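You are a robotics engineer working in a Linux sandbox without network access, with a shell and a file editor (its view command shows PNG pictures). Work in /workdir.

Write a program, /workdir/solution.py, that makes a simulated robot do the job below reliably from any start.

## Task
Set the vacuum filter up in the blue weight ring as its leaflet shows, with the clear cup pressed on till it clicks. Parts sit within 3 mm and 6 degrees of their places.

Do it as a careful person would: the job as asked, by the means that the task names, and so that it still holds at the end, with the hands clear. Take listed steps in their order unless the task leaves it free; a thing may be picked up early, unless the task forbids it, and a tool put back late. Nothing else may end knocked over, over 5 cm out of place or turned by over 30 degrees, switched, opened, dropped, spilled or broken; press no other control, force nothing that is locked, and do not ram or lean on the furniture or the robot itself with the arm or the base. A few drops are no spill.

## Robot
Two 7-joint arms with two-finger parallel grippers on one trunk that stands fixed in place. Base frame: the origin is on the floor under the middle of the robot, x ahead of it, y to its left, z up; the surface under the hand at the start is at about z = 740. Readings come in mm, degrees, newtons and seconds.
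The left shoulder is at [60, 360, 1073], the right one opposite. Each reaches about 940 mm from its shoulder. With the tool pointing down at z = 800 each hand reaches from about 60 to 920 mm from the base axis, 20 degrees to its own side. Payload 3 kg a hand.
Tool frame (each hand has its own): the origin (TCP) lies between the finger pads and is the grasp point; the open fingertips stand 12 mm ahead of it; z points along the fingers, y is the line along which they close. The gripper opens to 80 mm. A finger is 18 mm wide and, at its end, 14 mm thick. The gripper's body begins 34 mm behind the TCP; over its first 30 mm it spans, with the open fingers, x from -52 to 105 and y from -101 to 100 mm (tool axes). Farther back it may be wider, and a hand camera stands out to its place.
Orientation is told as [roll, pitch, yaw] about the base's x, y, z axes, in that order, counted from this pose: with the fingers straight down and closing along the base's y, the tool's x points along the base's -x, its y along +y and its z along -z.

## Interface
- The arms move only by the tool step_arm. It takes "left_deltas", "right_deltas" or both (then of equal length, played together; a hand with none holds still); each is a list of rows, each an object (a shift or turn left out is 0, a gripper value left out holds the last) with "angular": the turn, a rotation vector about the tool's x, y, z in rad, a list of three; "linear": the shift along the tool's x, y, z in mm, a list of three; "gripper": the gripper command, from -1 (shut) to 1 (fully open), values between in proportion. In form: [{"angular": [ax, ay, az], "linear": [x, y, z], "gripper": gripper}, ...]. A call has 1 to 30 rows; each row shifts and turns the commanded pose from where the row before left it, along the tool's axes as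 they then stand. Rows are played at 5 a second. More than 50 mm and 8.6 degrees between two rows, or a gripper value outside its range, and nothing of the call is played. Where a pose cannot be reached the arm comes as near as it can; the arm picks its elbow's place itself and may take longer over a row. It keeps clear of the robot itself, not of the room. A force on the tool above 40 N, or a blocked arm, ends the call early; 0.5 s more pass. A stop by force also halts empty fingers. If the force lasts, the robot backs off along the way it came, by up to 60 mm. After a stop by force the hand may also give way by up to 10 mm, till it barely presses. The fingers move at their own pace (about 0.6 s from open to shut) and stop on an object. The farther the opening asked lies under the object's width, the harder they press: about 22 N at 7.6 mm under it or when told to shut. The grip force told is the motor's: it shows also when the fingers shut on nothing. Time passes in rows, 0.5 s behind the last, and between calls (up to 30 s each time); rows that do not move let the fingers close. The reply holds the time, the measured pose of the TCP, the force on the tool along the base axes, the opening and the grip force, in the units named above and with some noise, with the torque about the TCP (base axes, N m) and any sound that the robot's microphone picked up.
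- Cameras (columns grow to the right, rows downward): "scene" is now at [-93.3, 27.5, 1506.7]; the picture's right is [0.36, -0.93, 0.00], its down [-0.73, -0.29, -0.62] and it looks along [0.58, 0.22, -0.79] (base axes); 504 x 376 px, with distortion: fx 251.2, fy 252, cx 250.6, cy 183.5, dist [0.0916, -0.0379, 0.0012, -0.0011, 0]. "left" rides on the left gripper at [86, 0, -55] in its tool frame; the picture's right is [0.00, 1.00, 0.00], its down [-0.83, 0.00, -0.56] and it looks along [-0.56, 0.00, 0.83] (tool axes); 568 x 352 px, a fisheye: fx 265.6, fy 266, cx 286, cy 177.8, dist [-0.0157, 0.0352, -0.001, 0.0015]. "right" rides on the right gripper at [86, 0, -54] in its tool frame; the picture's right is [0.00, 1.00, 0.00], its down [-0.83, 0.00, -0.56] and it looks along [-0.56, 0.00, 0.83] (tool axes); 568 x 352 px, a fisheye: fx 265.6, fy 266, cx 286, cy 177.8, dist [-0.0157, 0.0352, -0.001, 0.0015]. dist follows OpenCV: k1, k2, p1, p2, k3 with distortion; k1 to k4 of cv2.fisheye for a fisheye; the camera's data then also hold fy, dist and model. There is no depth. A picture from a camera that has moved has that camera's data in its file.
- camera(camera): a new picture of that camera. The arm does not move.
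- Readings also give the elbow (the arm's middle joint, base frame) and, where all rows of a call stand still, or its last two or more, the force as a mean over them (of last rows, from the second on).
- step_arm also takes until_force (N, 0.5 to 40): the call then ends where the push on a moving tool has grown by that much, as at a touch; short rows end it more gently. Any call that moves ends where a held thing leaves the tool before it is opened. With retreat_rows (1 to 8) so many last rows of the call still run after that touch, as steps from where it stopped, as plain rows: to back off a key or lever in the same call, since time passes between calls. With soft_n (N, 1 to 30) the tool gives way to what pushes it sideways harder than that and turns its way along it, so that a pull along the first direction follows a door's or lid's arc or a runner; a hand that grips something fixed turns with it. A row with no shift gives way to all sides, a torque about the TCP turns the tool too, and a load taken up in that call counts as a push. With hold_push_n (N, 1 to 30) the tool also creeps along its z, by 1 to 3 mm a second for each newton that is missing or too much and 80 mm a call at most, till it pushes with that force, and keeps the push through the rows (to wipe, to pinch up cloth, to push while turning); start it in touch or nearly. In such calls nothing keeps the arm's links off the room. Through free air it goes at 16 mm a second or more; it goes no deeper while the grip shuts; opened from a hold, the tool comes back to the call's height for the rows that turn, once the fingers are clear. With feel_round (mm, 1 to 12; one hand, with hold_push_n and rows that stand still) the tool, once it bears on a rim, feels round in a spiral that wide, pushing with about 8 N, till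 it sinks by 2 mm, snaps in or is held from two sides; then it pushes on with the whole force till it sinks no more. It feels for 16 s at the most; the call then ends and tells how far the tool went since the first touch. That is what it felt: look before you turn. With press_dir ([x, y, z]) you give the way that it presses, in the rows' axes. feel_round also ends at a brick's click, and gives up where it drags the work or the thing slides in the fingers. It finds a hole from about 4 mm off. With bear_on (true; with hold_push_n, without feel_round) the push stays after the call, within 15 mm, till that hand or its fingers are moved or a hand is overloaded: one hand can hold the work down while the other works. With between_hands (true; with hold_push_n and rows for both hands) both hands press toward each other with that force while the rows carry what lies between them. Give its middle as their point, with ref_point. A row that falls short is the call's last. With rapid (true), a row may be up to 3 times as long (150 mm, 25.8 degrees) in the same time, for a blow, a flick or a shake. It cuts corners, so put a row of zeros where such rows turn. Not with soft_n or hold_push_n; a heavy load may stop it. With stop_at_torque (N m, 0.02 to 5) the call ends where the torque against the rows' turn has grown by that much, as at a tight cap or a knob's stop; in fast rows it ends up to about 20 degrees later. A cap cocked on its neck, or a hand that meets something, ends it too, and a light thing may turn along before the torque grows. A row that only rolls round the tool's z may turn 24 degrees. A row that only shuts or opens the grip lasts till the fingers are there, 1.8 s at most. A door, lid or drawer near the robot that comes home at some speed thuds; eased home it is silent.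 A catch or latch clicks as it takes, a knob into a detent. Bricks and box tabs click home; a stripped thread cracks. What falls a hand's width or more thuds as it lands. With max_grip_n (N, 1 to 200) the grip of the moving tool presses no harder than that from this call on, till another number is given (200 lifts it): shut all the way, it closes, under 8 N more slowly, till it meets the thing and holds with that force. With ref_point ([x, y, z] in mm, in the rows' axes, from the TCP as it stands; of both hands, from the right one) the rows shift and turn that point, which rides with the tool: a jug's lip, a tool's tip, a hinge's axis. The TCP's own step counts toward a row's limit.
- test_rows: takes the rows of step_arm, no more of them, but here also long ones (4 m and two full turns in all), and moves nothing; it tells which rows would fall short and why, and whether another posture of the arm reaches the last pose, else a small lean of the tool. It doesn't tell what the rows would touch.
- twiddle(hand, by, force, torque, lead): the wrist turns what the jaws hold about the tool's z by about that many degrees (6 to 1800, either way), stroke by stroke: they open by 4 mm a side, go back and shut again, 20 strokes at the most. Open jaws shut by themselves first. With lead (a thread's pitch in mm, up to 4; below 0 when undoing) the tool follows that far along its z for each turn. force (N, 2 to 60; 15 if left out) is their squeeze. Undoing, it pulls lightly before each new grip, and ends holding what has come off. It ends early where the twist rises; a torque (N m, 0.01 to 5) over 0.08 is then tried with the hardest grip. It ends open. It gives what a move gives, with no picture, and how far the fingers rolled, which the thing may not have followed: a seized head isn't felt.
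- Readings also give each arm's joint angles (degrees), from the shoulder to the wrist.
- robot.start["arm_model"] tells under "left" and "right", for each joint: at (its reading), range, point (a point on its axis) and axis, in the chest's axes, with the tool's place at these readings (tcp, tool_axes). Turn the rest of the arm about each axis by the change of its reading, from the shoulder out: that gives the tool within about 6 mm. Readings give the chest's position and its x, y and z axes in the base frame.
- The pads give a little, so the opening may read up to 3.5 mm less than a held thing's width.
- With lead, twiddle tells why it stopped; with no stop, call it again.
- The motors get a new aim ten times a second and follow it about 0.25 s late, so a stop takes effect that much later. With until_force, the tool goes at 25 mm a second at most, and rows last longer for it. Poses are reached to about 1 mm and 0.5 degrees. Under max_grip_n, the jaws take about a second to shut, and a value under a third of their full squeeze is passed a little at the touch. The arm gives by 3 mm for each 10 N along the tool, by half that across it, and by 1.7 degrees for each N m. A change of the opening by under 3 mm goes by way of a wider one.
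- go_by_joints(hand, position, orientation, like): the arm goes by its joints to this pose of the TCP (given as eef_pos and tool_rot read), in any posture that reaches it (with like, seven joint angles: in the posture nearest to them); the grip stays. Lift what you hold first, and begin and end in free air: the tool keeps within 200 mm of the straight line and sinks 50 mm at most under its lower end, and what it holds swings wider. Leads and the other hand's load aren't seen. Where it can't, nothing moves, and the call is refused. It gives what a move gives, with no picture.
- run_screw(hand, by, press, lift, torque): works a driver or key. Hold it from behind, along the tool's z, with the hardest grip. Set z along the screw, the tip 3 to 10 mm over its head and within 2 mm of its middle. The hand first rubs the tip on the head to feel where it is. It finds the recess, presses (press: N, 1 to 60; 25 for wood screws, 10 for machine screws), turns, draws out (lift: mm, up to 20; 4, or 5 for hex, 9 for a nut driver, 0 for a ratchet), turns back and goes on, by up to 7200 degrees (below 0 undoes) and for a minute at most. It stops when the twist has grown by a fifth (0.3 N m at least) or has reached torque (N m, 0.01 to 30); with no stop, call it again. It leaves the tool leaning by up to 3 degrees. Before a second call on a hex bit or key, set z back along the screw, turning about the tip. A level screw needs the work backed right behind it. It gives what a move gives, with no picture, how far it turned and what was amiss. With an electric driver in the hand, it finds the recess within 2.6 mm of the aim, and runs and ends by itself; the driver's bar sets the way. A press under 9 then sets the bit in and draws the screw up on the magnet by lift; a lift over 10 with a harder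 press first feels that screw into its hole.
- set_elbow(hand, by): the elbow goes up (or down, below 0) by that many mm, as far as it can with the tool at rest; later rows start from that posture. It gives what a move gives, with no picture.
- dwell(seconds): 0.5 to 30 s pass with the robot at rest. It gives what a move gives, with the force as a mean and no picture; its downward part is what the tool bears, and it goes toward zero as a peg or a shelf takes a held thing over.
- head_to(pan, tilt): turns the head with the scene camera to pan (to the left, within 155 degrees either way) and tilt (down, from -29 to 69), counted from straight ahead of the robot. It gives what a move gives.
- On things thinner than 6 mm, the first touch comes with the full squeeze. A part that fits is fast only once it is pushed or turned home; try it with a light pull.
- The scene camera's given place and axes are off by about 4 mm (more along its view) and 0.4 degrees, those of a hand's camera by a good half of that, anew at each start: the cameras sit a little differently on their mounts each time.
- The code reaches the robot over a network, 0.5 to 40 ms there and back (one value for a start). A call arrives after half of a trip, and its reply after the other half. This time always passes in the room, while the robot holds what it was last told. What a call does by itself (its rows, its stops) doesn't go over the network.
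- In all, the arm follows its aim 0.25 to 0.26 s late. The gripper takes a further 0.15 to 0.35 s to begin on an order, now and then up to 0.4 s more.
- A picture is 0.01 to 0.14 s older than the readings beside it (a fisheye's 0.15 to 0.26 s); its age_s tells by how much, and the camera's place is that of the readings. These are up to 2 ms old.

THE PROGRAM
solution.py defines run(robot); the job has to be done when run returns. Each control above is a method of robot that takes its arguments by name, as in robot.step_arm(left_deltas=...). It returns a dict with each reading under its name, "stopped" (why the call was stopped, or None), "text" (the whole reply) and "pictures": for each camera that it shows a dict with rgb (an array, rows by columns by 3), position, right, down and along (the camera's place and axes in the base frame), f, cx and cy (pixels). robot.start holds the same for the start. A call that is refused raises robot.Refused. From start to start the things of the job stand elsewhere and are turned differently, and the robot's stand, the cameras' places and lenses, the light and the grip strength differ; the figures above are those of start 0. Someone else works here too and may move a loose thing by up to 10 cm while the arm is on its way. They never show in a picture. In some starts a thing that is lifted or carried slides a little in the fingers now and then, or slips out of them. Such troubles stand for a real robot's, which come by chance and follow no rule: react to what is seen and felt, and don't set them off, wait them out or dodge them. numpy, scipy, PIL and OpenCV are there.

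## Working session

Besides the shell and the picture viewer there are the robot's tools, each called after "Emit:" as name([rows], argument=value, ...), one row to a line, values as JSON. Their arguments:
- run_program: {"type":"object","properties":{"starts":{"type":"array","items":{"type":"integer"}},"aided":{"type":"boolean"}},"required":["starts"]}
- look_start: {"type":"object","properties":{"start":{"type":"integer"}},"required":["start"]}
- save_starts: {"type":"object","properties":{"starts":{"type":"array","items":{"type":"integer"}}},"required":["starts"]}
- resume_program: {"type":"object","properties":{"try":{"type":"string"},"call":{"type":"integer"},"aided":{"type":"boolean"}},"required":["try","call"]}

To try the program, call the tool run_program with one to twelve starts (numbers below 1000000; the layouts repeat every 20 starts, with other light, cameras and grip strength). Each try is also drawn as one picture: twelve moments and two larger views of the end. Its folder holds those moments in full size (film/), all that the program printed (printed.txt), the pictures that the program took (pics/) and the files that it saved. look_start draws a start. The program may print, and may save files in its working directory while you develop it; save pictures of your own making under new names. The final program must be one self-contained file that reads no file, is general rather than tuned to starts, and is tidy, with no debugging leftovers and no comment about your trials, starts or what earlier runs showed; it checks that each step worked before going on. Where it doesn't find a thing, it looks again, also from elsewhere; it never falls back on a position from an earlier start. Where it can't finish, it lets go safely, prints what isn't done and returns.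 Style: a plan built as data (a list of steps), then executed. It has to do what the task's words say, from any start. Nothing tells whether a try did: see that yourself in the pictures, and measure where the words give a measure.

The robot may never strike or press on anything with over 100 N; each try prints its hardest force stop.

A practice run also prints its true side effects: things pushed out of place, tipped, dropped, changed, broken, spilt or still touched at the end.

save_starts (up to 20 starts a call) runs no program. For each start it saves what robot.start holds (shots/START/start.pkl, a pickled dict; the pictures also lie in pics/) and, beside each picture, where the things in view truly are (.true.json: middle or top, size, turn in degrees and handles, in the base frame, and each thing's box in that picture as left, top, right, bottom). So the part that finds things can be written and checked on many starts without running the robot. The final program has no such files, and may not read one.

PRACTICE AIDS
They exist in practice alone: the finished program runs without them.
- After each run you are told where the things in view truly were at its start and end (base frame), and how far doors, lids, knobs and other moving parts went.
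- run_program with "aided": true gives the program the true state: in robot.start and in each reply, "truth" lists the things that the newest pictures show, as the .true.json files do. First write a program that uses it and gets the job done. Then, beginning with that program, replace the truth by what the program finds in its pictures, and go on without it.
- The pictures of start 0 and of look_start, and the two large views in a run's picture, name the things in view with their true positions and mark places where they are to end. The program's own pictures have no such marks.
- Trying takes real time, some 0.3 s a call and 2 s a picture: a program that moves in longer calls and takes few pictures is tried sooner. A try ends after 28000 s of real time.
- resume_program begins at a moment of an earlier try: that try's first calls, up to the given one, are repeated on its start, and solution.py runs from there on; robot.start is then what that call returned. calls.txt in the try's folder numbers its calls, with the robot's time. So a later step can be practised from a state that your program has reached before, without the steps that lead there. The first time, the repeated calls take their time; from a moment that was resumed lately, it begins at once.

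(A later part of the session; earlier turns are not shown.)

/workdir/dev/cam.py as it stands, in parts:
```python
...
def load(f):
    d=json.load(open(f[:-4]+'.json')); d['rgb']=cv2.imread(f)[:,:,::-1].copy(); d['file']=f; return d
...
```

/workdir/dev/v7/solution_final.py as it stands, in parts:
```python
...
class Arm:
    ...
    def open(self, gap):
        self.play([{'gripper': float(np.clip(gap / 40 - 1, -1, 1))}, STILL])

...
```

```bash
cd /workdir; sed -n '1,140p' solution.py
```

```text
"""Set up the vacuum filter in its weight ring, as the leaflet shows.

Lengths are in mm and angles in degrees, in the robot's base frame. Every part is a body of
revolution; the hand cameras find it by its colour and measure it by its outline.
"""
import re
from dataclasses import dataclass, replace
from functools import cached_property
from itertools import product

import cv2
import numpy as np
from scipy import ndimage, signal
from scipy.spatial.transform import Rotation

TABLE = 740.0
UP = np.array([0.0, 0.0, 1.0])


# ------------------------------------------------------------------------------------ the parts

@dataclass(frozen=True)
class Part:
    name: str
    colour: str
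    profile: tuple              # outer shape: (radius, height over the foot), from the foot upward
    probes: tuple               # slices (radius, height) that show the colour, the widest first
    grips: tuple = ()           # bands (height, width) to hold it by; only the first leaves its seat free
    rims: tuple = ()            # circles (radius, height) that show inside the outline
    bore: tuple = ()            # the recess in its top: (radius, height), from the top downward
    tilts: tuple = (0,)         # at which it comes to rest on a table, the most upright first
    tips: tuple = ()            # the tilts at which it tips over from each of these to the next
    rest: float = 0.0           # height of the foot over the table where the part is laid out
    stem: float = 0.0           # the length that sticks in its stand
    side_arm: tuple = (0, 0)    # how far it reaches from the axis, and its height
    sure: float = 0.55          # the share of its outline that has to show where it is expected
    proof: tuple = (0.7, 0.4)   # the shares of its outline and colour that have to show anywhere else

    @property
    def height(self):
        return self.profile[-1][1]

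    @property
    def radius(self):
        return max(r for r, _ in self.profile)

    @property
    def flat(self):
        """Plates are the same on both sides."""
        return self.height < 8

    @cached_property
    def _distances(self):
        section = np.zeros((4 * int(self.height + 100), 8 * int(self.radius + 50)), np.uint8)
        middle = section.shape[1] // 2
        side = [(4 * r, 4 * (h + 50)) for r, h in self.profile + self.bore]
        corners = [(middle + r, h) for r, h in side] + [(middle - r, h) for r, h in side[::-1]]
        cv2.fillPoly(section, [np.round(corners).astype(np.int32)], 1)
        inside, outside = ndimage.distance_transform_edt(section), ndimage.distance_transform_edt(1 - section)
        return (outside - np.maximum(inside - 1, 0))[:, middle:] / 4

    def distance(self, pose, points):
        """How far each point is from the part (below 0 inside it; only true up to 50)."""
        local = (points - pose.foot) @ pose.frame
        cells = [4 * (local[..., 2] + 50), 4 * np.hypot(local[..., 0], local[..., 1])]
        return ndimage.map_coordinates(self._distances, cells, order=1, mode='nearest')

    def hull(self, pose):
        """Points on the circles of the profile."""
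        angles = np.linspace(0, 2 * np.pi, 16, endpoint=False)
        return pose.place(np.array([(r * np.cos(a), r * np.sin(a), h) for r, h in self.profile for a in angles]))

    def lowest(self, pose):
        return min(pose.at(h)[2] - r * np.hypot(*pose.axis[:2]) for r, h in self.profile)

    def middle(self, pose):
        return pose.at(self.height / 2)

    def plain(self, pose):
        """The same pose with a level second axis, and with a plate counted as lying on its foot."""
        if self.flat and pose.tilt > 90:
            pose = Pose(pose.at(self.height), -pose.frame)
        return Pose(pose.foot, leaning(pose.tilt, heading_of(pose.axis)))

    def settles(self, tilt):
        """The tilt at which it comes to rest if it is let go at this one."""
        return self.tilts[np.searchsorted(self.tips, tilt)]


class Block(Part):
    """A square-edged thing whose profile is its lengthwise section."""
    WIDTH = 52

    def distance(self, pose, points):
        half = [self.radius, self.WIDTH / 2, self.height / 2]
        return np.max(abs((points - self.middle(pose)) @ pose.frame) - half, axis=-1)


STAND = Block('stand', 'wood', profile=((105, 0), (105, 36)), probes=())
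RING = Part('weight ring', 'blue', profile=((60, 0), (60, 25.3)), probes=((60, 25),))
FLASK = Part('flask', 'green glass',
             profile=((30.6, 0), (32.9, 3), (32.6, 11.5), (14.9, 69.4), (14.8, 104.2)),
             probes=((32, 5), (23, 38), (14.5, 102)), grips=((96, 29.5), (7, 65.5)),
             rims=((30.3, 4.2), (14.5, 104.2)), tilts=(0, 92, 101), tips=(33, 96), side_arm=(39, 82),
             sure=0.3, proof=(0.28, 0.15))
BUNG = Part('bung', 'red',
            profile=((9.2, 0), (10.7, 14.5), (17.8, 14.5), (17.8, 23)),
            probes=((18, 19),), grips=((19, 35.5), (6, 19.5)), rims=((5.5, 22),),
            bore=((6.3, 23), (5, 21.5), (5, 10)), tilts=(0, 60, 90, 180), tips=(26, 80, 111), sure=0.45)
BASE = Part('funnel base', 'white',
            profile=((3.7, 0), (4.7, 1.5), (4.7, 30), (12, 30), (26.2, 44.6), (26.2, 48.3), (29.8, 48.5), (29.8, 50),
                     (26.1, 51.6), (26.1, 59.6)),
            probes=((29, 51), (26, 59)), grips=((49.5, 58.5), (12, 9.8)), rims=((22.9, 59), (19.5, 53)),
            bore=((22.9, 59.6), (22.9, 53)), tilts=(62, 111, 180), tips=(92, 118),
            rest=6, stem=30, sure=0.45, proof=(0.52, 0.05))
SIEVE = Part('sieve', 'blue',
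             profile=((21.2, 0), (21.8, 0.7), (21.8, 3.7)),
             probes=((22, 3),), grips=((1.8, 43),), rest=50, sure=0.45)
DISC = Part('filter disc', 'cream',
            profile=((21.2, 0), (21.7, 0.7), (21.7, 6)),
            probes=((22, 4),), grips=((3, 43),), rest=50, sure=0.45, proof=(0.45, 0.45))
CUP = Part('cup', 'blue glass',
           profile=((29.8, 0), (29.8, 15.8), (24.5, 16.5), (24.5, 68.4)),
           probes=((29.5, 12), (24, 67)), grips=((48, 48.5), (7, 59.5)), rims=((24.5, 68.4), (21.4, 11.2)),
           tilts=(0, 96, 180), tips=(38, 140), sure=0.36, proof=(0.36, 0.2))
LID = Part('lid', 'green',
           profile=((20.3, 0), (20.3, 7.4), (26.4, 7.4), (27.1, 9), (26.4, 10.4), (7.5, 10.4), (7.5, 27.2)),
           probes=((27, 8),), grips=((21.5, 15), (9, 53.5), (3, 40.5)), tilts=(0, 138, 180), tips=(80, 160),
           proof=(0.62, 0.4))


# -------------------------------------------------------------------------------------- the plan

@dataclass(frozen=True)
class Step:
    part: Part
    onto: Part
    seat: float             # height of the part's foot over the foot of the part that it goes onto
    push: float             # force with which it is set down
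    clicks: bool = False
```

```bash
cd /workdir; sed -n '690,1130p' solution.py
```

```text
               for side in (-1, 1) for y in np.linspace(-102, 102, 17)]
    FITTINGS = [(x, y, z) for x, z in ((-37, -35), (-53, -35), (-53, -60), (-53, -85), (45, -72), (60, -66),
                                       (73, -54), (95, -40), (109, -68), (90, -86)) for y in (-17, 0, 17)]
    BODY = np.array(HOUSING + FITTINGS)

    def __init__(self, link, side):
        self.link, self.side, self.camera = link, side, Camera()
        self.outward = 1 if side == 'left' else -1
        self.shoulder = np.array([60.0, 360.0 * self.outward, 1073.0])
        self.rest = np.array([380.0, 500.0 * self.outward, 1080.0])
        self.first_posture = list(link.readings[side + '_joint angles'])

    @property
    def tcp(self):
        return np.array(self.link.readings[self.side + '_eef_pos'], float)

    @property
    def axes(self):
        return tool_axes(self.link.readings[self.side + '_tool_rot'])

    @property
    def gap(self):
        return self.link.readings[self.side + '_finger_gap']

    @property
    def twisted(self):
        """Whether the upper arm or the forearm has rolled so far that the joints have little room left."""
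        joints = self.link.readings[self.side + '_joint angles']
        return abs(joints[2]) > 75 or abs(joints[4]) > 120

    def bearing(self, point):
        """The direction and the level distance of a point from the shoulder."""
        level = point[:2] - self.shoulder[:2]
        return heading_of(level), np.linalg.norm(level)

    def wrist(self, tcp, axes):
        """With the elbow up: the wrist's centre, the direction from it to the elbow, and the elbow's axis."""
        back = self.shoulder - tcp
        centre = tcp - self.WRIST_BACK * axes[:, 2] + self.WRIST_ASIDE * unit(back - back @ axes[:, 2] * axes[:, 2])
        home, span = unit(self.shoulder - centre), np.linalg.norm(self.shoulder - centre)
        across = unit(np.array([-home[1], home[0], 0]))
        cos = np.clip((self.FOREARM ** 2 + span ** 2 - self.UPPER_ARM ** 2) / (2 * self.FOREARM * span), -1, 1)
        return centre, cos * home + np.sqrt(1 - cos ** 2) * np.cross(home, across), across

    def effort(self, tcp, axes):
        """How stretched, folded or wound up the arm is in this pose and just above it; infinite if out of reach."""
        twist = self.outward * wrapped(heading_of(axes[:, 1]) - 90 - self.bearing(tcp)[0])
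        other_arm = np.linalg.norm((np.array([self.shoulder, self.rest]) * [1, -1, 1] - tcp)[:, :2], axis=1).min()
        if not -172 < twist < 135 or axes[2, 2] > -0.3 or other_arm < 250:
            return np.inf
        centre, forearm, across = self.wrist(tcp, axes)
        spans = [np.linalg.norm(centre + rise * UP - self.shoulder) for rise in (0, 90)]
        bent_back = np.degrees(np.arcsin(np.cross(axes[:, 2], forearm) @ across)) + 12
        if max(spans) > 703 or min(spans) < 225 or bent_back > 28:
            return np.inf
        excess = (max(spans) - 600) / 60, (330 - min(spans)) / 40, (bent_back - 5) / 10, (320 - other_arm) / 30
        return np.sum(np.maximum(excess, 0) ** 2) + (twist / 100) ** 2

    def fingers(self, tcp, axes, gap):
        finger = self.FINGER + [0, gap / 2, 0]
        return tcp + np.vstack([finger, finger * [1, -1, 1]]) @ axes.T

    def shape(self, tcp, axes, gap):
        """The fingers, the gripper's body and the wrist, each as points with a radius around them."""
        centre, forearm, across = self.wrist(tcp, axes)
        joints = [tcp - 150 * axes[:, 2]] + [centre + along * forearm + aside * across
                                             for along in (0, 70, 140) for aside in (-70, 0, 70)]
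        return (self.fingers(tcp, axes, gap), 0), (tcp + self.BODY @ axes.T, 0), (np.array(joints), 58)

    def over_table(self, tcp, axes, gap):
        """Whether the hand stays clear of the table."""
        return self.fingers(tcp, axes, gap)[:, 2].min() > TABLE + 0.5 and tcp[2] + min(self.BODY @ axes[2]) > TABLE + 4

    def route(self, start, end, step, swing=7.5):
        """Poses (tcp, axes) from start to end, swinging round the shoulder so that the wrist never winds up."""
        ends = []
        for tcp, axes in (start, end):
            (heading, distance), (roll, pitch, yaw) = self.bearing(tcp), tool_angles(axes)
            ends.append(np.array([heading, distance, tcp[2], roll, pitch, wrapped(yaw - heading)]))
        change = ends[1] - ends[0]
        length = np.linalg.norm([np.radians(change[0]) * max(ends[0][1], ends[1][1]), change[1], change[2]])
        angle = abs(change[3]) + abs(change[4]) + abs(change[5] + change[0])
        count = int(max(length / step, angle / swing)) + 2
        return [(np.r_[self.shoulder[:2] + distance * leaning(0, heading)[:2, 0], z],
                 tool_axes([roll, pitch, twist + heading]))
                for heading, distance, z, roll, pitch, twist in np.linspace(*ends, count)]

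    def rows(self, goals, step, swing=7.5):
        """The rows that lead through the goals, each a pose (tcp, axes)."""
        poses = [(self.tcp, self.axes)]
        for goal in goals:
            poses += self.route(poses[-1], goal, step, swing)[1:]
        return [{'linear': ((end - start) @ frame).tolist(),
                 'angular': Rotation.from_matrix(frame.T @ end_frame).as_rotvec().tolist()}
                for (start, frame), (end, end_frame) in zip(poses, poses[1:])]

    def reaches(self, tcp, axes):
        """Whether the arm can go over to the pose, down to it, and away again."""
        height = max(self.tcp[2], tcp[2] + 70)
        raised, above = (np.r_[self.tcp[:2], height], self.axes), (np.r_[tcp[:2], height], axes)
        rows = self.rows([raised, above, (tcp, axes), above, (self.rest, FINGERS_DOWN)], 150, 30)
        return 'fall short' not in self.link.call('test_rows', **{self.side + '_deltas': rows[:30]})['text']

    def play(self, rows, **options):
        """Play rows; return whether they ended at the touch that was asked for."""
        for first in range(0, len(rows), 30):
            deltas = {self.side + '_deltas': rows[first:first + 30]}
            stopped = self.link.call('step_arm', **deltas, **options)['stopped']
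            if stopped and 'as was asked' in stopped:
                return True
            if stopped:
                slipped = 'left the tool' in stopped
                raise Setback(f'the {self.side} hand has ' + ('lost what it held' if slipped else 'met something'))
        return False

    def move(self, tcp, axes=None, step=40, within=6.0):
        """Move through free air, and correct till the tool is that near."""
        axes = self.axes if axes is None else axes
        for _ in range(4):
            if np.linalg.norm(self.tcp - tcp) < within and np.abs(self.axes - axes).max() < 0.01 * within:
                return
            self.play(self.rows([(tcp, axes)], step) + [STILL, STILL])
        if np.linalg.norm(self.tcp - tcp) > 6 or np.abs(self.axes - axes).max() > 0.06:
            raise Setback(f'the {self.side} arm does not get to {np.round(tcp)}')

    def feel(self, tcp, axes, force, step=4):
        """Move slowly till the push has grown by the force; return whether it did."""
        return self.play(self.rows([(tcp, axes)], step), until_force=force)

    def descend(self, tcp, axes, within):
        """Come down close to things, stopping at any touch; only one at the very end does no harm."""
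        if self.tcp[2] - tcp[2] < 5 or not self.feel(tcp, axes, 6, 5):
            self.move(tcp, axes, 20, within)
        elif np.linalg.norm(self.tcp - tcp) > 3:
            raise Setback(f'the {self.side} hand has met something')

    def raise_elbow(self):
        """Bring the elbow back up if it has swung aside, where it would take the forearm near things."""
        centre, forearm, _ = self.wrist(self.tcp, self.axes)
        sag = centre[2] + self.FOREARM * forearm[2] - self.link.readings[self.side + '_elbow'][2]
        if sag > 80:
            self.link.call('set_elbow', hand=self.side, by=float(sag))

    def open(self, gap):
        self.play([{'gripper': float(np.clip(gap / 40 - 1, -1, 1))}, STILL])

    def close(self):
        self.play([{'gripper': -1}, STILL, STILL])

    def look(self):
        self.link.call('dwell', seconds=0.6)
        picture = self.link.call('camera', camera=self.side)['pictures'][self.side]
        return View(self.camera, picture, self.tcp, self.axes, self.gap)


@dataclass
class Hold:
    """A part in a gripper, or a way to take it: its pose in the tool's frame and its width between the fingers."""
    arm: Arm
    part: Part
    width: float
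    local: Pose
    rough: bool = False  # pinched anyhow, so that the part may turn in the fingers
    failures: int = 0    # how often the part has not gone into its place in this hold

    @property
    def opening(self):
        return min(self.width + 22, 80)

    @property
    def least_opening(self):
        return min(self.width + 11, 80)

    def pose(self, tcp=None, axes=None):
        """Where the part is, with the tool in that pose or where it stands."""
        tcp, axes = (self.arm.tcp, self.arm.axes) if tcp is None else (tcp, axes)
        return Pose(tcp + axes @ self.local.foot, axes @ self.local.frame)

    def tool(self, pose):
        """Where the tool is, with the part in that pose."""
        axes = pose.frame @ self.local.frame.T
        return pose.foot - axes @ self.local.foot, axes

    def set_pose(self, pose):
        self.local = Pose((pose.foot - self.arm.tcp) @ self.arm.axes, self.arm.axes.T @ pose.frame)

    def is_firm(self):
        return abs(self.arm.gap - self.width) < 3


# ------------------------------------------------------------------------------------ the bench

SURVEY = {'left': ((380, 320), (620, 320), (620, 40)), 'right': ((380, 40), (380, -240), (620, -240))}
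SAFE_HEIGHT = 1070
MOST_STRAIN = 130
PLAIN_OUTLINE = 0.85  # with this share of its outline showing, a part is known also in the shade
WORK_AREA = np.array([200, -520]), np.array([880, 560])


class Bench:
    """What is known of the table, and how the arms get about over it."""

    def __init__(self, robot):
        self.link = Link(robot)
        self.arms = [Arm(self.link, side) for side in ('left', 'right')]
        self.places = {}        # part: its pose as last known, unless it is in a hand
        self.astray = set()     # the parts that may no longer be there
        self.stack = [RING]     # the parts that are in place, from the bottom up
        self.hold = None
        self.clutter = None
        self.surveyed = False
        self.overviews = 0
        self.reached_for = []   # the tool poses in which a hand has gone for a part
        self.moved_aside = []   # the parts that were put elsewhere to make room

    def holds(self, arm):
        return self.hold is not None and self.hold.arm is arm

    def lose(self, part, pose):
        self.places[part] = pose
        self.astray.add(part)

    def seat(self, step):
        return self.places[step.onto].shifted(step.seat * UP)

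    def top(self):
        return max(self.places[part].at(part.height)[2] for part in self.stack)

    def stacked(self):
        return [(part, self.places[part]) for part in self.stack]

    def others(self, part):
        """The things that may hide this part."""
        known = [(STAND, self.clutter.stand), *self.places.items()]
        if self.hold:
            known.append((self.hold.part, self.hold.pose()))
        return [(other, pose) for other, pose in known if other is not part and 'glass' not in other.colour]

    def distance_to_parts(self, points, spare=()):
        """How far each point is from the parts, each taken as a row of columns."""
        nearest = np.full(len(points), 500.0)
        for part, pose in self.places.items():
            if part not in spare:
                outline = part.profile if pose.tilt > 20 else ((part.radius, part.height),)
                radii, heights = np.array(outline + (part.side_arm,)).T
                centres = pose.at(heights[:, None])
                aside = np.linalg.norm(points[:, None, :2] - centres[:, :2], axis=-1) - radii
                above = points[:, None, 2] - centres[:, 2] - radii * np.hypot(*pose.axis[:2])
                outside = np.hypot(np.maximum(aside, 0), np.maximum(above, 0))
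                nearest = np.minimum(nearest, np.min(outside + np.minimum(np.maximum(aside, above), 0), axis=1))
        return nearest

    def distance(self, points, spare=()):
        return np.minimum(self.clutter.distance(points), self.distance_to_parts(points, spare))

    def strain(self, arm, tcp, axes, gap, close=()):
        """How bad a pose of the hand is; close lists parts, with their poses, that the fingers are to work at."""
        effort = arm.effort(tcp, axes)
        if effort == np.inf or not arm.over_table(tcp, axes, gap):
            return np.inf
        for (points, radius), wanted, least in zip(arm.shape(tcp, axes, gap), (12, 22, 30), (0, 3, 3)):
            room = self.distance_to_parts(points, [part for part, _ in close]).min() - radius
            near = min([points[:, 2].min() - TABLE - radius]
                       + [part.distance(pose, points).min() for part, pose in close])
            if room < 0.5 or near < least or STAND.distance(self.clutter.stand, points).min() < radius:
                return np.inf
            room = min(room, self.clutter.distance(points).min() - radius)
            effort += (max(0, wanted - room) / 6) ** 2 + 20 * (room < 2) + (least > 0) * (max(0, 14 - near) / 4) ** 2
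        return effort

    def staleness(self, tcp, axes):
        """A cost that keeps the hands from trying the same thing over and over."""
        return 25 * sum(alike((tcp, axes), old) for old in self.reached_for)

    def travel(self, arm, tcp, axes):
        """Go up, across and down, no higher than the hand and what it holds need."""
        def clear(point, frame):
            bodies = list(arm.shape(point, frame, arm.gap))
            if self.holds(arm):
                bodies.append((self.hold.part.hull(self.hold.pose(point, frame)), 0))
            return all(min(self.distance(points).min(), points[:, 2].min() - TABLE) - radius > 18
                       for points, radius in bodies)

        height = max(arm.tcp[2], tcp[2])
        while self.clutter and height < SAFE_HEIGHT and not all(clear(*pose) for pose in arm.route(
                (np.r_[arm.tcp[:2], height], arm.axes), (np.r_[tcp[:2], height], axes), 15)):
            height += 8
        step = 30 if self.holds(arm) else 42
        arm.move(np.r_[arm.tcp[:2], height], step=step)
        arm.move(np.r_[tcp[:2], height], axes, step)
        if tcp[2] < SAFE_HEIGHT - 50:
            arm.raise_elbow()
        arm.move(tcp, axes, step)

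    def withdraw(self, arm):
        """Take the arm aside, by its joints if it has got into a corner."""
        if np.linalg.norm(arm.tcp - arm.rest) < 20 and not arm.twisted:
            return
        if not arm.twisted and arm.reaches(arm.rest, FINGERS_DOWN):
            self.travel(arm, arm.rest, FINGERS_DOWN)
        else:
            arm.play(arm.rows([(np.r_[arm.tcp[:2], SAFE_HEIGHT + 30], arm.axes)], 40))
            self.link.call('go_by_joints', hand=arm.side, position=arm.rest.tolist(), orientation=[0, 0, 0],
                           like=arm.first_posture)

    def make_way(self, arm):
        """Get the other arm out of the way, and untwist this one if its hand is free."""
        for other in self.arms:
            if other is not arm:
                self.withdraw(other)
        if arm.twisted and not self.holds(arm):
            self.withdraw(arm)

    def best_reachable(self, options):
        """Of options (cost, arm, tcp, axes, ...), the cheapest that its arm can get to, or None."""
        missed = []
        for option in sorted((option for option in options if option[0] < np.inf), key=lambda option: option[0]):
            arm, tcp, axes = option[1:4]
            if len(missed) < 16 and not any(arm is other and alike((tcp, axes), pose) for other, pose in missed):
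                self.make_way(arm)
                if arm.reaches(tcp, axes):
                    return option
                missed.append((arm, (tcp, axes)))
        return None

    def crowding(self, cells, spare=()):
        """A cost for each point just over the table that grows as the room around it shrinks."""
        low, high = self.distance(cells, spare), self.distance(cells + 60 * UP, spare)
        return (170 - np.minimum(low, 110) - 0.4 * np.minimum(high, 150)) / 3

    def free_spots(self, arm):
        """A few roomy places (cost, xy) on the table within easy reach of the arm."""
        cells = grid_points((self.clutter.front + 50, -330), (760, 340), 15, TABLE + 10).reshape(-1, 3)
        efforts = [arm.effort(cell, tool_axes([0, 0, arm.bearing(cell)[0]])) for cell in cells]
        costs = self.crowding(cells) + 3 * np.array(efforts) + abs(cells[:, 1]) / 40
        spots = []
        for best in np.argsort(costs):
            if len(spots) < 5 and all(np.linalg.norm(cells[best, :2] - xy) > 55 for _, xy in spots):
                spots.append((costs[best], cells[best, :2]))
        return spots


# --------------------------------------------------------------------------------------- looking

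def overview(bench):
    """Pictures of the whole work area, each time from somewhere else."""
    views, aside = [], (0, 1, -1)[bench.overviews % 3]
    bench.overviews += 1
    for arm in bench.arms:
        if not bench.holds(arm):
            bench.make_way(arm)
            for x, y in SURVEY[arm.side]:
                bench.travel(arm, np.array([x, y + 60 * aside, SAFE_HEIGHT]), tool_axes([0, 8, 15 * aside]))
                views.append(arm.look())
    return views


def look_at(bench, point, height, count):
    """Pictures of a point from several sides, taken from about that height over it."""
    views = []
    for _ in range(count):
        options = []
        for arm, twist, rise, back in product(bench.arms, range(-120, 121, 30), (0, 40, 80, 130), (40, 110)):
            if not bench.holds(arm):
                axes = tool_axes([0, 0, arm.bearing(point)[0] + twist])
                tcp = point + back * axes[:, 0] + (height + rise) * UP
                again = sum(12 * max(0, view.axes[:, 0] @ axes[:, 0]) ** 2 for view in views)
                cost = rise / 20 + back / 35 + again + 3 * (np.linalg.norm(arm.tcp - arm.rest) < 20)
                options.append((cost + bench.strain(arm, tcp, axes, 80), arm, tcp, axes))
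        option = bench.best_reachable([option for option in options if option[0] < 50])
        if option:
            _, arm, tcp, axes = option
            bench.travel(arm, tcp, axes)
            views.append(arm.look())
    return views


def find_standing(part, views):
    """The best fit of the part anywhere in the work area, standing as it is laid out."""
    z = TABLE + part.rest
    found = [(score, fit_pose(part, views, upright(xy, z), sideways(4)))
             for score, xy in likely_places(part, views, z, *WORK_AREA)[:3]]
    if not found:
        raise Setback(f'the {part.name} is not to be seen')
    return max(found, key=lambda entry: entry[0] + entry[1].support)[1]


def calibrate_at_ring(bench, arm):
    """Find how the camera sits on this hand."""
    bench.make_way(arm)
    ring = bench.places[RING]
    heading, distance = arm.bearing(ring.foot)
    spot = ring.foot[:2] - max(0, distance - 690) * unit(ring.foot[:2] - arm.shoulder[:2])
    views = []
    for twist, height in ((-45, 260), (-45, 145), (45, 145), (45, 260)):
        bench.travel(arm, np.r_[spot, TABLE + height], tool_axes([0, 0, heading + twist]))
        views.append(arm.look())
    fit = calibrate(arm.camera, views, ring)
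    if fit.support < 0.7:
        arm.camera.error = np.zeros(6)
        raise Setback('the weight ring is not where it was seen')
    bench.places[RING] = fit.pose


def survey(bench):
    """Find all parts and the clutter, and calibrate the hand cameras."""
    for arm in bench.arms:
        arm.move(np.r_[arm.tcp[:2], max(arm.tcp[2], SAFE_HEIGHT)])
        arm.open(80)
    views = overview(bench)
    bench.places = {part: find_standing(part, views).pose for part in [RING] + [step.part for step in PLAN]}
    bench.clutter = Clutter(views, bench.places)
    for arm in bench.arms[::-1]:
        calibrate_at_ring(bench, arm)
    for step in PLAN:
        bench.places[step.part] = fit_pose(step.part, views, bench.places[step.part], sideways(2)).pose
    bench.surveyed = True


def suspects(bench, part, views, low, high):
    """Spots in the box where the part may stand or lie, best first."""
    def unlikely(xy, z):
        return xy[0] < bench.clutter.front - 20 or bench.distance(np.r_[xy, z + 5.5][None], bench.astray)[0] <= 0

    size = min(part.radius, 0.45 * part.height + 8)
    lying = replace(part, probes=((0.8 * size, size),))
    found = [(score - 0.4 * unlikely(xy, TABLE + rise), xy)
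             for shape, rise in {(part, 0), (part, part.rest), (part, RING.height), (lying, 0)}
             for score, xy in likely_places(shape, views, TABLE + rise, low, high)[:8]
             if rise != RING.height or np.linalg.norm(xy - bench.places[RING].foot[:2]) < RING.radius + 5]
    spots = []
    for _, xy in sorted(found, key=lambda entry: -entry[0]):
        if all(np.linalg.norm(xy - spot) > 25 for spot in spots):
            spots.append(xy)
    return spots


def identify(bench, part, spot, rises):
    """Look closely whether the part is at the spot, in whatever pose; if so, note its place."""
    def possible(pose):
        points = part.hull(pose)
```

```bash
cd /workdir; sed -n '1130,1635p' solution.py
```

```text
        points = part.hull(pose)
        upper = points[points[:, 2] >= part.middle(pose)[2]]
        things = [(STAND, bench.clutter.stand), *bench.places.items()]
        free = all(other.distance(known, upper).min() > -3 for other, known in things if other not in bench.astray)
        grounded = min(abs(part.lowest(pose) - TABLE - rest) for rest in (0, part.rest)) < 2
        return free and (grounded or bench.distance(points, [part]).min() < 12)

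    views = look_at(bench, np.r_[spot, TABLE + rises[0]], max(part.height + 50, 125), 3)
    fit = any_pose(part, views, spot, rises, bench.others(part), possible) if views else None
    if fit is None:
        return False
    share = colour_share(part, views, fit.pose)
    needed = part.proof[1] * (1 - 0.7 * ramp(fit.support, part.proof[0], PLAIN_OUTLINE))
    if fit.support < part.proof[0] or share < needed:
        return False
    bench.places[part] = at_rest(part, fit.pose)
    bench.astray.remove(part)
    return True


def find(bench, step):
    """Look for a part that has gone astray: on the stack, around where it was last, then all over the table."""
    part = step.part
    near = part.middle(bench.places[part])[:2]
    if step.onto in bench.stack and np.linalg.norm(near - bench.seat(step).foot[:2]) < 50:
        seat = bench.seat(step).foot
        if identify(bench, part, seat[:2], np.arange(seat[2], bench.top() + 8, 6) - TABLE):
            return
    tried = []
    for everywhere in (False, True):
        views = overview(bench) if everywhere else look_at(bench, np.r_[near, TABLE], 270, 3)
        box = WORK_AREA if everywhere else (near - 200, near + 200)
        spots = [spot for spot in (suspects(bench, part, views, *box) if views else ())
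                 if all(np.linalg.norm(spot - old) > 20 for old in tried)]
        for spot in spots[:4 if everywhere else 2]:
            tried.append(spot)
            if identify(bench, part, spot, range(0, 57, 7)):
                return
    raise Setback(f'the {part.name} is not to be found')


def is_seated(bench, step, pose):
    part = step.part
    return np.linalg.norm(part.middle(pose) - part.middle(bench.seat(step))) < 2.6 and pose.tilt < 5.5


def check_seated(bench, step, views):
    """Whether the views show the part in its place; if so, note exactly where."""
    part, seat, others = step.part, bench.seat(step), bench.others(step.part)
    fit = fit_pose(part, views, seat, 1.5 * np.eye(3), sideways(2.5), part.middle(seat), others)
    if fit.support < part.sure or not is_seated(bench, step, fit.pose):
        return False
    bench.places[part] = fit_pose(part, views, seat, sideways(1.5), others=others).pose
    return True


def check_stack(bench):
    """Find the ring again, and count parts that are no longer in place on it as astray."""
    ring = bench.places[RING]
    views = look_at(bench, ring.foot, bench.top() - TABLE + 70, 2)
    fit = fit_pose(RING, views, ring, sideways(3), others=bench.others(RING))
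    if fit.support < RING.sure:
        fit = find_standing(RING, overview(bench))
    if fit.support < RING.sure:
        raise Setback('the weight ring is not to be found')
    shift = fit.pose.foot - ring.foot
    if np.linalg.norm(shift) > 1.5:
        for part in bench.stack:
            bench.places[part] = bench.places[part].shifted(shift)
    if np.linalg.norm(shift) > 10:
        views = look_at(bench, fit.pose.foot, bench.top() - TABLE + 70, 2)
    for step in reversed(PLAN[:len(bench.stack) - 1]):
        if check_seated(bench, step, views):
            break
        while step.part in bench.stack and not step.covered:
            bench.astray.add(bench.stack.pop())


# -------------------------------------------------------------------------------------- handling

def ways_to_hold(arm, part, band, lean):
    """Holds by that band with the tool leaning so much from the part's axis, the deepest first."""
    height, width = band
    axes = tool_axes([0, lean, 0])
    for ahead in (3.5, 6, 8.5, 10.8):
        tcp = height * UP - ahead * axes[:, 2]
        if part.flat:
            corner = arm.FINGERTIP * axes[:, 2] - 9 * np.sign(lean) * axes[:, 0]
            tcp = [4.5 * np.sign(lean) * np.cos(np.radians(2 * lean)), 0, height + ahead - arm.FINGERTIP] - corner
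        fingers = arm.fingers(tcp, axes, width + 4)
        over_side_arm = fingers[np.hypot(*fingers.T[:2]) < part.side_arm[0], 2] - part.side_arm[1]
        clear_of_side_arm = all(over_side_arm > 5) or all(over_side_arm < -5)
        if clear_of_side_arm and part.distance(upright((0, 0), 0), fingers).min() > 1.2:
            yield ahead, Hold(arm, part, width, Pose(-tcp @ axes, axes.T))


def ways_to_seat(bench, step, hold, spacing=10):
    """Options (cost, arm, tcp, axes) with which the held part stands in its place."""
    if hold.width != step.part.grips[0][1]:
        return []
    tools = [hold.tool(bench.seat(step).spun(spin)) for spin in range(0, 360, spacing)]
    close = bench.stacked() + [(step.part, bench.seat(step))]
    return [(bench.strain(hold.arm, *tool, hold.opening, close), hold.arm, *tool) for tool in tools]


def ways_to_take(bench, hold, pose):
    """Options (cost, tcp, axes, pose) with which the hand gets that hold, the fingers closing level."""
    part, options = hold.part, []
    on_stack = np.linalg.norm((part.middle(pose) - bench.places[RING].foot)[:2]) < FLASK.radius
    close = bench.stacked() if on_stack else []
    for spun in (pose.spun(spin) for spin in range(0, 360, 10)):
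        if abs(spun.frame[2, 1]) < 0.12:
            tool = hold.tool(spun)
            cost = bench.strain(hold.arm, *tool, hold.least_opening, close + [(part, spun)])
            options.append((cost + bench.staleness(*tool), *tool, spun))
    return [option for option in options if option[0] < MOST_STRAIN]


def ways_to_release(hold):
    """Options (cost, pose) with which the hand can let go of the part on a table; the more upright, the cheaper."""
    part, options = hold.part, []
    for pitch, drop in product(range(-70, 71, 10), (0, 8)):
        pose = resting(part, (0, 0), tool_axes([0, pitch, 0]) @ hold.local.frame).shifted(drop * UP)
        if hold.arm.over_table(*hold.tool(pose.shifted(-4 * UP * (not part.flat))), hold.opening):
            rest = part.settles(pose.tilt)
            options.append((rest + abs(pose.tilt - rest) / 2 + drop, pose))
    return sorted(options, key=lambda option: option[0])


def direct_holds(bench, step, pose):
    """Options (cost, arm, tcp, axes, hold, pose) with which the part can go straight to its place."""
    part, options = step.part, []
    most = 20 if part.flat else 60
    for lean, arm in product(sorted(range(-most, most + 1, 10), key=abs), bench.arms):
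        penalty = (6 * lean / most) ** 2 / (1 + pose.tilt / 10)
        for ahead, hold in ways_to_hold(arm, part, part.grips[0], lean):
            if penalty + ahead < min((option[0] for option in options), default=np.inf) + 2:
                takes = ways_to_take(bench, hold, pose)
                after = min(option[0] for option in ways_to_seat(bench, step, hold, 30)) if takes else np.inf
                options += [(cost + ahead + penalty + after, arm, tcp, axes, hold, spun)
                            for cost, tcp, axes, spun in takes if after < 60]
    return options


def righting_holds(bench, part, pose):
    """Options (cost, arm, tcp, axes, hold, pose) with which the part can be put down as upright as may be."""
    options, leans = [], range(-90, 90, 5) if part.flat else range(-180, 180, 10)
    for lean, arm, band in product(leans, bench.arms, part.grips):
        for ahead, hold in ways_to_hold(arm, part, band, lean):
            takes = ways_to_take(bench, hold, pose)
            for after, _ in ways_to_release(hold)[:1] if takes else ():
                options += [(cost + ahead + after, arm, tcp, axes, hold, spun) for cost, tcp, axes, spun in takes]
    return options


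def rough_holds(bench, part, pose):
    """Options (cost, arm, tcp, axes, hold, pose) with which a lying part can at least be taken somewhere else."""
    options, middle = [], part.middle(pose)
    for arm, pitch, yaw in product(bench.arms, (-20, -10, 0, 15, 30), range(0, 360, 15)) if pose.tilt > 20 else ():
        axes = tool_axes([0, pitch, yaw])
        across = (part.hull(pose) - middle) @ axes[:, 1]
        tcp = np.r_[middle[:2], max(middle[2], TABLE + 17)] + (across.min() + across.max()) / 2 * axes[:, 1]
        hold = Hold(arm, part, np.ptp(across), Pose((pose.foot - tcp) @ axes, axes.T @ pose.frame), rough=True)
        cost = bench.strain(arm, tcp, axes, hold.least_opening, [(part, pose)]) if hold.width < 68 else np.inf
        if cost < MOST_STRAIN:
            options.append((cost + pose.tilt + 30, arm, tcp, axes, hold, pose))
    return options


def choose_hold(bench, step):
    """The best hold on the part, and the part's pose as that hold counts it; or None."""
    part, pose = step.part, step.part.plain(bench.places[step.part])
    fallen = part.settles(pose.tilt) != part.tilts[0]
    direct = direct_holds(bench, step, pose)
    option = bench.best_reachable([option for option in direct if option[0] < (30 if fallen else 70)])
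    option = option or bench.best_reachable(direct + righting_holds(bench, part, pose) + rough_holds(bench, part, pose))
    return option and option[4:]


def open_for(bench, hold, tcp, axes, widest):
    """Open the fingers as far as they will have room in that pose."""
    roomy = [gap for gap in np.linspace(hold.least_opening, widest, 4)
             if bench.distance(hold.arm.fingers(tcp, axes, gap), [hold.part]).min() > 6]
    hold.arm.open(max(roomy, default=hold.least_opening))


def take(bench, hold, pose):
    """Come down over the part, measure it twice on the way, grip it and lift it."""
    part = hold.part
    arm, views = hold.arm, []
    tcp, axes = hold.tool(pose)
    bench.reached_for.append((tcp, axes))
    bench.astray.add(part)
    top, eye = part.hull(pose)[:, 2].max(), tcp + axes @ Camera.PLACE
    clear = max(top + 8 - arm.fingers(tcp, axes, 0)[:, 2].min(), top + 44 - eye[2])
    open_for(bench, hold, tcp + clear * UP, axes, 80)
    bench.travel(arm, tcp + (clear + 45) * UP, axes)
    for rise in (clear + 45, clear):
        arm.descend(hold.tool(pose)[0] + rise * UP, axes, within=2)
        views.append(arm.look())
        fit = refit(part, views[-1:], pose, bench.others(part))
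        if fit.points > 40 and fit.support < part.sure:
            raise Setback(f'the {part.name} is no longer where it was')
        fit = refit(part, views, pose, bench.others(part))
        pose = Pose(fit.pose.foot, pose.frame if pose.tilt < 0.01 else fit.pose.frame)
    tcp, axes = hold.tool(pose)
    open_for(bench, hold, tcp, axes, hold.opening)
    arm.move(tcp + clear * UP, axes, 20, within=0.8)
    arm.descend(tcp, axes, within=0.6)
    arm.close()
    hold.set_pose(pose)
    if hold.rough:
        hold.width = max(arm.gap, 10)
    else:
        hold.local.foot[1] = 0
    if not hold.is_firm():
        raise Setback(f'the fingers did not get hold of the {part.name}')
    bench.hold = hold
    bench.astray.remove(part)
    del bench.places[part]
    arm.move(arm.tcp + (20 + part.stem) * UP, axes, 12)


def measure_hold(bench, view, trust):
    """See how the part sits in the fingers: it may have slid down, shifted or turned.

    With trust, a slide is preferred unless the picture clearly shows more.
    """
    hold = bench.hold
    if not hold.is_firm():
        raise Setback(f'the {hold.part.name} has slipped')
    pose, others, (x, y, z) = hold.pose(), bench.others(hold.part), hold.arm.axes.T
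    slid = fit_pose(hold.part, [view], pose.shifted(-3 * UP), [3.5 * UP], others=others)
    free = fit_pose(hold.part, [view], slid.pose, [x, 0.7 * y, 2 * z], [4 * y, 1.5 * x], hold.arm.tcp, others)
    moved = np.linalg.norm((free.pose.foot - slid.pose.foot)[:2]) > 1.5 or angle_between(free.pose.axis, pose.axis) > 3
    fit = free if not trust or (moved and free.support > slid.support + 0.1) else slid
    if fit.support > hold.part.sure:
        hold.set_pose(fit.pose)


def let_go(bench):
    """Open the hand and lift it clear; the part counts as astray till it has been seen."""
    hold, bench.hold = bench.hold, None
    bench.lose(hold.part, hold.pose())
    hold.arm.open(hold.opening)
    hold.arm.move(hold.arm.tcp + 55 * UP, step=15)


def set_aside(bench):
    """Put the held part down on a free spot, as upright as the hand allows."""
    hold, options = bench.hold, []
    for (crowding, spot), (cost, pose) in product(bench.free_spots(hold.arm), ways_to_release(hold)[:12]):
        for heading in range(0, 360, 20):
            spin = leaning(0, heading)
            tool = hold.tool(Pose(spin @ pose.foot + [*spot, 0], spin @ pose.frame))
            strain = bench.strain(hold.arm, *tool, hold.opening) + bench.staleness(*tool)
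            options.append((crowding + cost + strain, hold.arm, *tool))
    option = bench.best_reachable(options)
    if option is None:
        raise Setback(f'there is no room to put the {hold.part.name} down')
    _, arm, tcp, axes = option
    bench.travel(arm, tcp + 25 * UP, axes)
    arm.feel(tcp - 2 * UP, axes, 3)
    let_go(bench)


def free_strokes(bench, part, pose):
    """Options (cost, shift) that take a loose part to a roomier spot without pressing it against anything."""
    hull, strokes = part.hull(pose), []
    spot = np.r_[hull.mean(0)[:2], TABLE + 10]
    loose = part.lowest(pose) < TABLE + STAND.height + 5 and not (part.stem and pose.tilt < 20)
    for heading, length in product(range(0, 360, 15), (40, 80)) if loose else ():
        shift = length * leaning(0, heading)[:, 0]
        rooms = [bench.distance(hull + share * shift, [part]).min() for share in np.linspace(0, 1, 9)]
        before, after = bench.crowding(np.array([spot, spot + shift]), [part])
        toward_edge = shift[0] < 0 and spot[0] + shift[0] < bench.clutter.front + 50
        if all(rooms > np.minimum(np.maximum.accumulate(rooms), 8) - 2) and after < before - 4 and not toward_edge:
            strokes.append((2 * after + length / 8, shift))
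    return strokes


def ways_to_shove(bench, part, pose):
    """Options (cost, arm, tcp, axes, shift) with which the shut fingers make one of the free strokes."""
    hull, options = part.hull(pose), []
    middle, bottom, top = hull.mean(0), hull[:, 2].min(), hull[:, 2].max()
    levels = [z for z in (bottom + 1.3, middle[2] - 3, middle[2] + 10) if bottom + 1 < z < top - 2]
    for (cost, shift), arm, quarter, pitch, level in product(free_strokes(bench, part, pose), bench.arms,
                                                             range(0, 360, 90), range(-40, 41, 10), levels):
        way, axes = unit(shift), tool_axes([0, pitch, heading_of(shift) + quarter])
        tcp = middle - arm.FINGERTIP * axes[:, 2]
        tcp[2] += level - arm.fingers(tcp, axes, 0)[:, 2].min()
        fingers = arm.fingers(tcp, axes, 0)
        tcp -= (max(fingers[fingers[:, 2] < top + 10] @ way) - min(hull @ way) + 3) * way
        for along in np.linspace(0 * shift, shift, 4):
            if cost < np.inf:
                cost += bench.strain(arm, tcp + along, axes, 0, [(part, pose.shifted(along))]) / 2
        options.append((cost + bench.staleness(tcp, axes), arm, tcp, axes, shift))
    return [option for option in options if option[0] < 1.5 * MOST_STRAIN]


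def shove(bench, part, arm, tcp, axes, shift):
    """Come down beside the part with shut fingers and slide it gently along."""
    bench.reached_for.append((tcp, axes))
    arm.close()
    bench.travel(arm, tcp + 70 * UP, axes)
    bench.lose(part, bench.places[part].shifted(shift))
    arm.descend(tcp, axes, within=0.6)
    arm.feel(tcp + shift, axes, 4)
    arm.move(arm.tcp - 3 * unit(shift), axes, within=2)
    arm.move(arm.tcp + 70 * UP, step=15)
    bench.withdraw(arm)
    arm.open(80)


def make_room(bench, part):
    """Put the nearest of the loose parts that stand around this one somewhere else."""
    middle = part.middle(bench.places[part])
    gaps = {other: np.linalg.norm(other.middle(pose) - middle) - other.radius for other, pose in bench.places.items()
            if other not in [part] + bench.stack + bench.moved_aside and other.lowest(pose) < TABLE + 3}
    for other in sorted((other for other in gaps if gaps[other] < 110), key=gaps.get):
        option = bench.best_reachable(righting_holds(bench, other, other.plain(bench.places[other])))
        if option:
            bench.astray.add(part)
            bench.moved_aside.append(other)
            take(bench, *option[4:])
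            set_aside(bench)
            return
    raise Setback(f'no hand gets at the {part.name}')


def seating_pose(bench, step, axes):
    """The tool's pose, near those axes, with the held part upright in its place.

    The fingers do not fit into the base, so a plate is let go with the fingertips on the base's rim.
    """
    hold, seat = bench.hold, bench.seat(step).foot
    axis = axes @ hold.local.axis
    axes = turn(angle_between(axis, UP) * unit(np.cross(axis, UP))) @ axes
    toward_ring = np.clip(bench.places[RING].foot - seat, -0.5, 0.5) * [1, 1, 0]
    tcp = seat + toward_ring - axes @ hold.local.foot
    if step.part.flat:
        tcp[2] += max(0, bench.places[BASE].at(BASE.height)[2] - hold.arm.fingers(tcp, axes, hold.width)[:, 2].min())
    return tcp, axes


def lower_into_place(bench, step, axes, trust, nudge):
    """Line the part up over its seat, nudged along the line of sight, and feel it down; return whether it went in."""
    part, arm = step.part, bench.hold.arm
    entry = 0 if part.flat else bench.top() - bench.seat(step).foot[2]
    tcp, axes = seating_pose(bench, step, axes)
    bench.travel(arm, tcp + (entry + 22) * UP, axes)
    view = arm.look()
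    measure_hold(bench, view, trust)
    fit = fit_pose(step.onto, [view], bench.places[step.onto], sideways(1.5), others=bench.others(step.onto))
    if fit.points > 40 and fit.support < 0.75 * step.onto.sure:
        raise Setback(f'the {step.onto.name} is no longer where it was')
    if fit.points > 40 and np.linalg.norm((fit.pose.foot - bench.places[RING].foot)[:2]) < 3:
        bench.places[step.onto] = fit.pose
    tcp, axes = seating_pose(bench, step, axes)
    tcp += nudge * np.cross(axes[:, 1], UP)
    arm.move(tcp + (entry + 4) * UP, axes, 10, within=0.5)
    touched = entry > 12 and arm.feel(tcp + 5 * UP, axes, step.push, 4)
    if entry > 12 and not touched:
        arm.move(tcp + 5 * UP, axes, within=0.5)
    touched = touched or arm.feel(tcp - 6 * UP, axes, step.push, 3)
    if step.clicks and not bench.link.clicks:
        touched |= arm.feel(arm.tcp - 8 * UP, axes, 15, 2)
    if step.clicks and bench.link.clicks:
        return True
    if touched and arm.tcp[2] - tcp[2] > 2.5 and not part.flat:
        measure_hold(bench, arm.look(), trust)
        tcp, axes = seating_pose(bench, step, axes)
    return touched and arm.tcp[2] - tcp[2] < 2.5


def accept(bench, step, views):
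    """Check that the part sits right, from more sides if the views leave a doubt, and count it as done."""
    if not ((views and check_seated(bench, step, views))
            or check_seated(bench, step, look_at(bench, bench.seat(step).foot, step.part.height + 70, 2))):
        raise Setback(f'the {step.part.name} does not sit right')
    bench.astray.discard(step.part)
    bench.stack.append(step.part)


def set_in_place(bench, step):
    """Bring the held part to its seat, let go and check; if the hold does not allow that, put it down for a new one."""
    arm = bench.hold.arm
    option = bench.best_reachable([(cost + (angle_between(axes[:, 1], arm.axes[:, 1]) / 100) ** 2, arm, tcp, axes)
                                   for cost, arm, tcp, axes in ways_to_seat(bench, step, bench.hold) if cost < 80])
    if option is None or bench.hold.failures > 1:
        set_aside(bench)
        return
    if step.clicks:
        bench.link.clicks = 0
    for trust, nudge in ((True, 0), (False, 0), (False, 1.7), (False, -1.7)):
        if lower_into_place(bench, step, option[3], trust, nudge):
            let_go(bench)
            accept(bench, step, [arm.look()])
            return
        arm.move(arm.tcp + 20 * UP, step=10)
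    bench.hold.failures += 1
    raise Setback(f'the {step.part.name} does not go into its place')


def centre_plate(bench, step):
    """Sweep a plate that rests on the base's rim into the recess, closing the fingers just over the rim, both ways."""
    plate, rim = step.part, bench.places[BASE].at(BASE.height)
    off, tcp = plate.middle(bench.places[plate]) - rim, rim + (Arm.FINGERTIP + 2) * UP
    close = [(BASE, bench.places[BASE]), (plate, bench.seat(step))]
    bench.astray.add(plate)
    for quarter in (90, 0):
        frames = [tool_axes([0, 0, heading_of(off) + quarter + half]) for half in (0, 180)]
        option = bench.best_reachable([(bench.strain(arm, tcp, axes, 80, close), arm, tcp, axes)
                                       for arm in bench.arms for axes in frames])
        if option:
            _, arm, _, axes = option
            bench.travel(arm, tcp + 25 * UP, axes)
            arm.open(80)
            arm.descend(tcp, axes, within=0.5)
            arm.play([{'gripper': gap / 40 - 1} for gap in np.linspace(75, 2 * plate.radius + 0.5, 8)] + [STILL] * 2)
            arm.open(80)
            arm.move(tcp + 45 * UP, axes, 15)
    accept(bench, step, [])


def regroup(bench):
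    """After a setback: note what has slipped, lift the hands clear and see what still stands."""
    if bench.hold and not bench.hold.is_firm():
        part, pose = bench.hold.part, bench.hold.pose()
        bench.lose(part, resting(part, part.middle(pose)[:2], pose.frame))
        bench.hold = None
    for arm in bench.arms:
        if arm.tcp[2] < SAFE_HEIGHT - 20:
            if not bench.holds(arm):
                arm.open(arm.gap + 16)
            arm.play(arm.rows([(arm.tcp + 60 * UP, arm.axes)], 15))
        if not bench.holds(arm):
            arm.open(80)
    if bench.surveyed:
        check_stack(bench)


# ------------------------------------------------------------------------- carrying the plan out

SPARE_ROUNDS = 30
REPEATS = 4


def advance(bench):
    """Do what the first open step of the plan needs next."""
    step = PLAN[len(bench.stack) - 1]
    part = step.part
    if bench.hold and bench.hold.part is not part:
        set_aside(bench)
    if part in bench.astray:
        find(bench, step)
    pose, seat = bench.places.get(part), bench.seat(step).foot
    if pose and is_seated(bench, step, pose) and (bench.link.clicks or not step.clicks):
        bench.places[part] = upright(pose.foot, seat[2])
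        bench.stack.append(part)
        return
    for later in PLAN:
        if later.part in bench.astray:
            find(bench, later)
    if bench.hold:
        set_in_place(bench, step)
    elif part.flat and np.linalg.norm(part.middle(pose) - seat) < part.radius:
        centre_plate(bench, step)
    elif chosen := choose_hold(bench, step):
        take(bench, *chosen)
        set_in_place(bench, step)
    elif chosen := bench.best_reachable(ways_to_shove(bench, part, pose)):
        shove(bench, part, *chosen[1:])
    else:
        make_room(bench, part)


def run(robot):
    bench, setbacks = Bench(robot), []
    for _ in range(len(PLAN) + SPARE_ROUNDS):
        try:
            if setbacks:
                regroup(bench)
            if not bench.surveyed:
                survey(bench)
            advance(bench)
            setbacks = []
        except Setback as setback:
            print('Setback:', setback)
            setbacks.append(str(setback))
        if len(bench.stack) > len(PLAN) or any(setbacks.count(text) >= REPEATS for text in setbacks):
            break
    for arm in bench.arms:
        try:
            if bench.holds(arm):
                set_aside(bench)
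            bench.withdraw(arm)
        except Setback as setback:
            print('Setback:', setback)
    undone = [step.part.name for step in PLAN if step.part not in bench.stack]
    if undone:
        print('Not in place:', ', '.join(undone))
    elif not bench.link.clicks:
        print('All parts are in place and the cup was pressed on, but no click was heard.')
    else:
        print('The vacuum filter is set up.')
```

```bash
cd /workdir/runs/050_start245; python3 - <<'E'
import glob,cv2,numpy as np,json,os
fs=sorted(glob.glob('pics/*.png'),key=lambda f:int(os.path.basename(f).split('_')[0]))
print([os.path.basename(f) for f in fs[:6]])
cams=[int(l.split()[0]) for l in open('calls.txt') if 'camera' in l]
fs=[f for f in fs if not os.path.basename(f).startswith('000')]
print(len(fs),len(cams))
sel=[(c,f) for c,f in zip(cams,fs) if 297<=c<=374]
ims=[]
for c,f in sel:
    im=cv2.imread(f); j=json.load(open(f[:-4]+'.json'))
    print(c,f,{k:j[k] for k in j if k in('position','along')})
    cv2.putText(im,f'{c} {os.path.basename(f)}',(5,20),0,0.6,(0,255,255),2); ims.append(im)
while len(ims)%3: ims.append(0*ims[0])
cv2.imwrite('/tmp/m.png',np.vstack([np.hstack(ims[i:i+3]) for i in range(0,len(ims),3)]))
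E
```

```text
['000_scene.png', '000_left.png', '000_right.png', '012_left.png', '015_left.png', '019_left.png']
166 166
297 pics/336_right.png {'position': [365.9, -174.5, 977.8], 'along': [0.4275, 0.3583, -0.83]}
305 pics/345_right.png {'position': [370.1, -173.5, 1010.2], 'along': [0.4277, 0.3588, -0.8296]}
312 pics/352_right.png {'position': [338.0, 2.3, 926.4], 'along': [0.3615, 0.4283, -0.8282]}
315 pics/355_right.png {'position': [339.2, 2.0, 881.9], 'along': [0.3613, 0.4282, -0.8283]}
326 pics/367_right.png {'position': [371.2, -177.3, 1023.9], 'along': [0.4364, 0.3533, -0.8275]}
336 pics/378_left.png {'position': [355.4, -19.8, 1016.2], 'along': [0.3404, -0.4466, -0.8275]}
340 pics/382_left.png {'position': [333.5, -198.0, 1020.9], 'along': [0.4391, 0.344, -0.8299]}
356 pics/399_right.png {'position': [329.2, -186.9, 959.7], 'along': [0.4834, 0.2979, -0.8232]}
363 pics/406_right.png {'position': [502.3, -225.1, 955.5], 'along': [-0.3107, 0.4696, -0.8264]}
369 pics/413_right.png {'position': [365.8, -12.7, 955.5], 'along': [0.298, -0.4775, -0.8265]}
374 pics/418_right.png {'position': [330.3, -187.4, 1063.6], 'along': [0.4711, 0.3035, -0.8281]}
```

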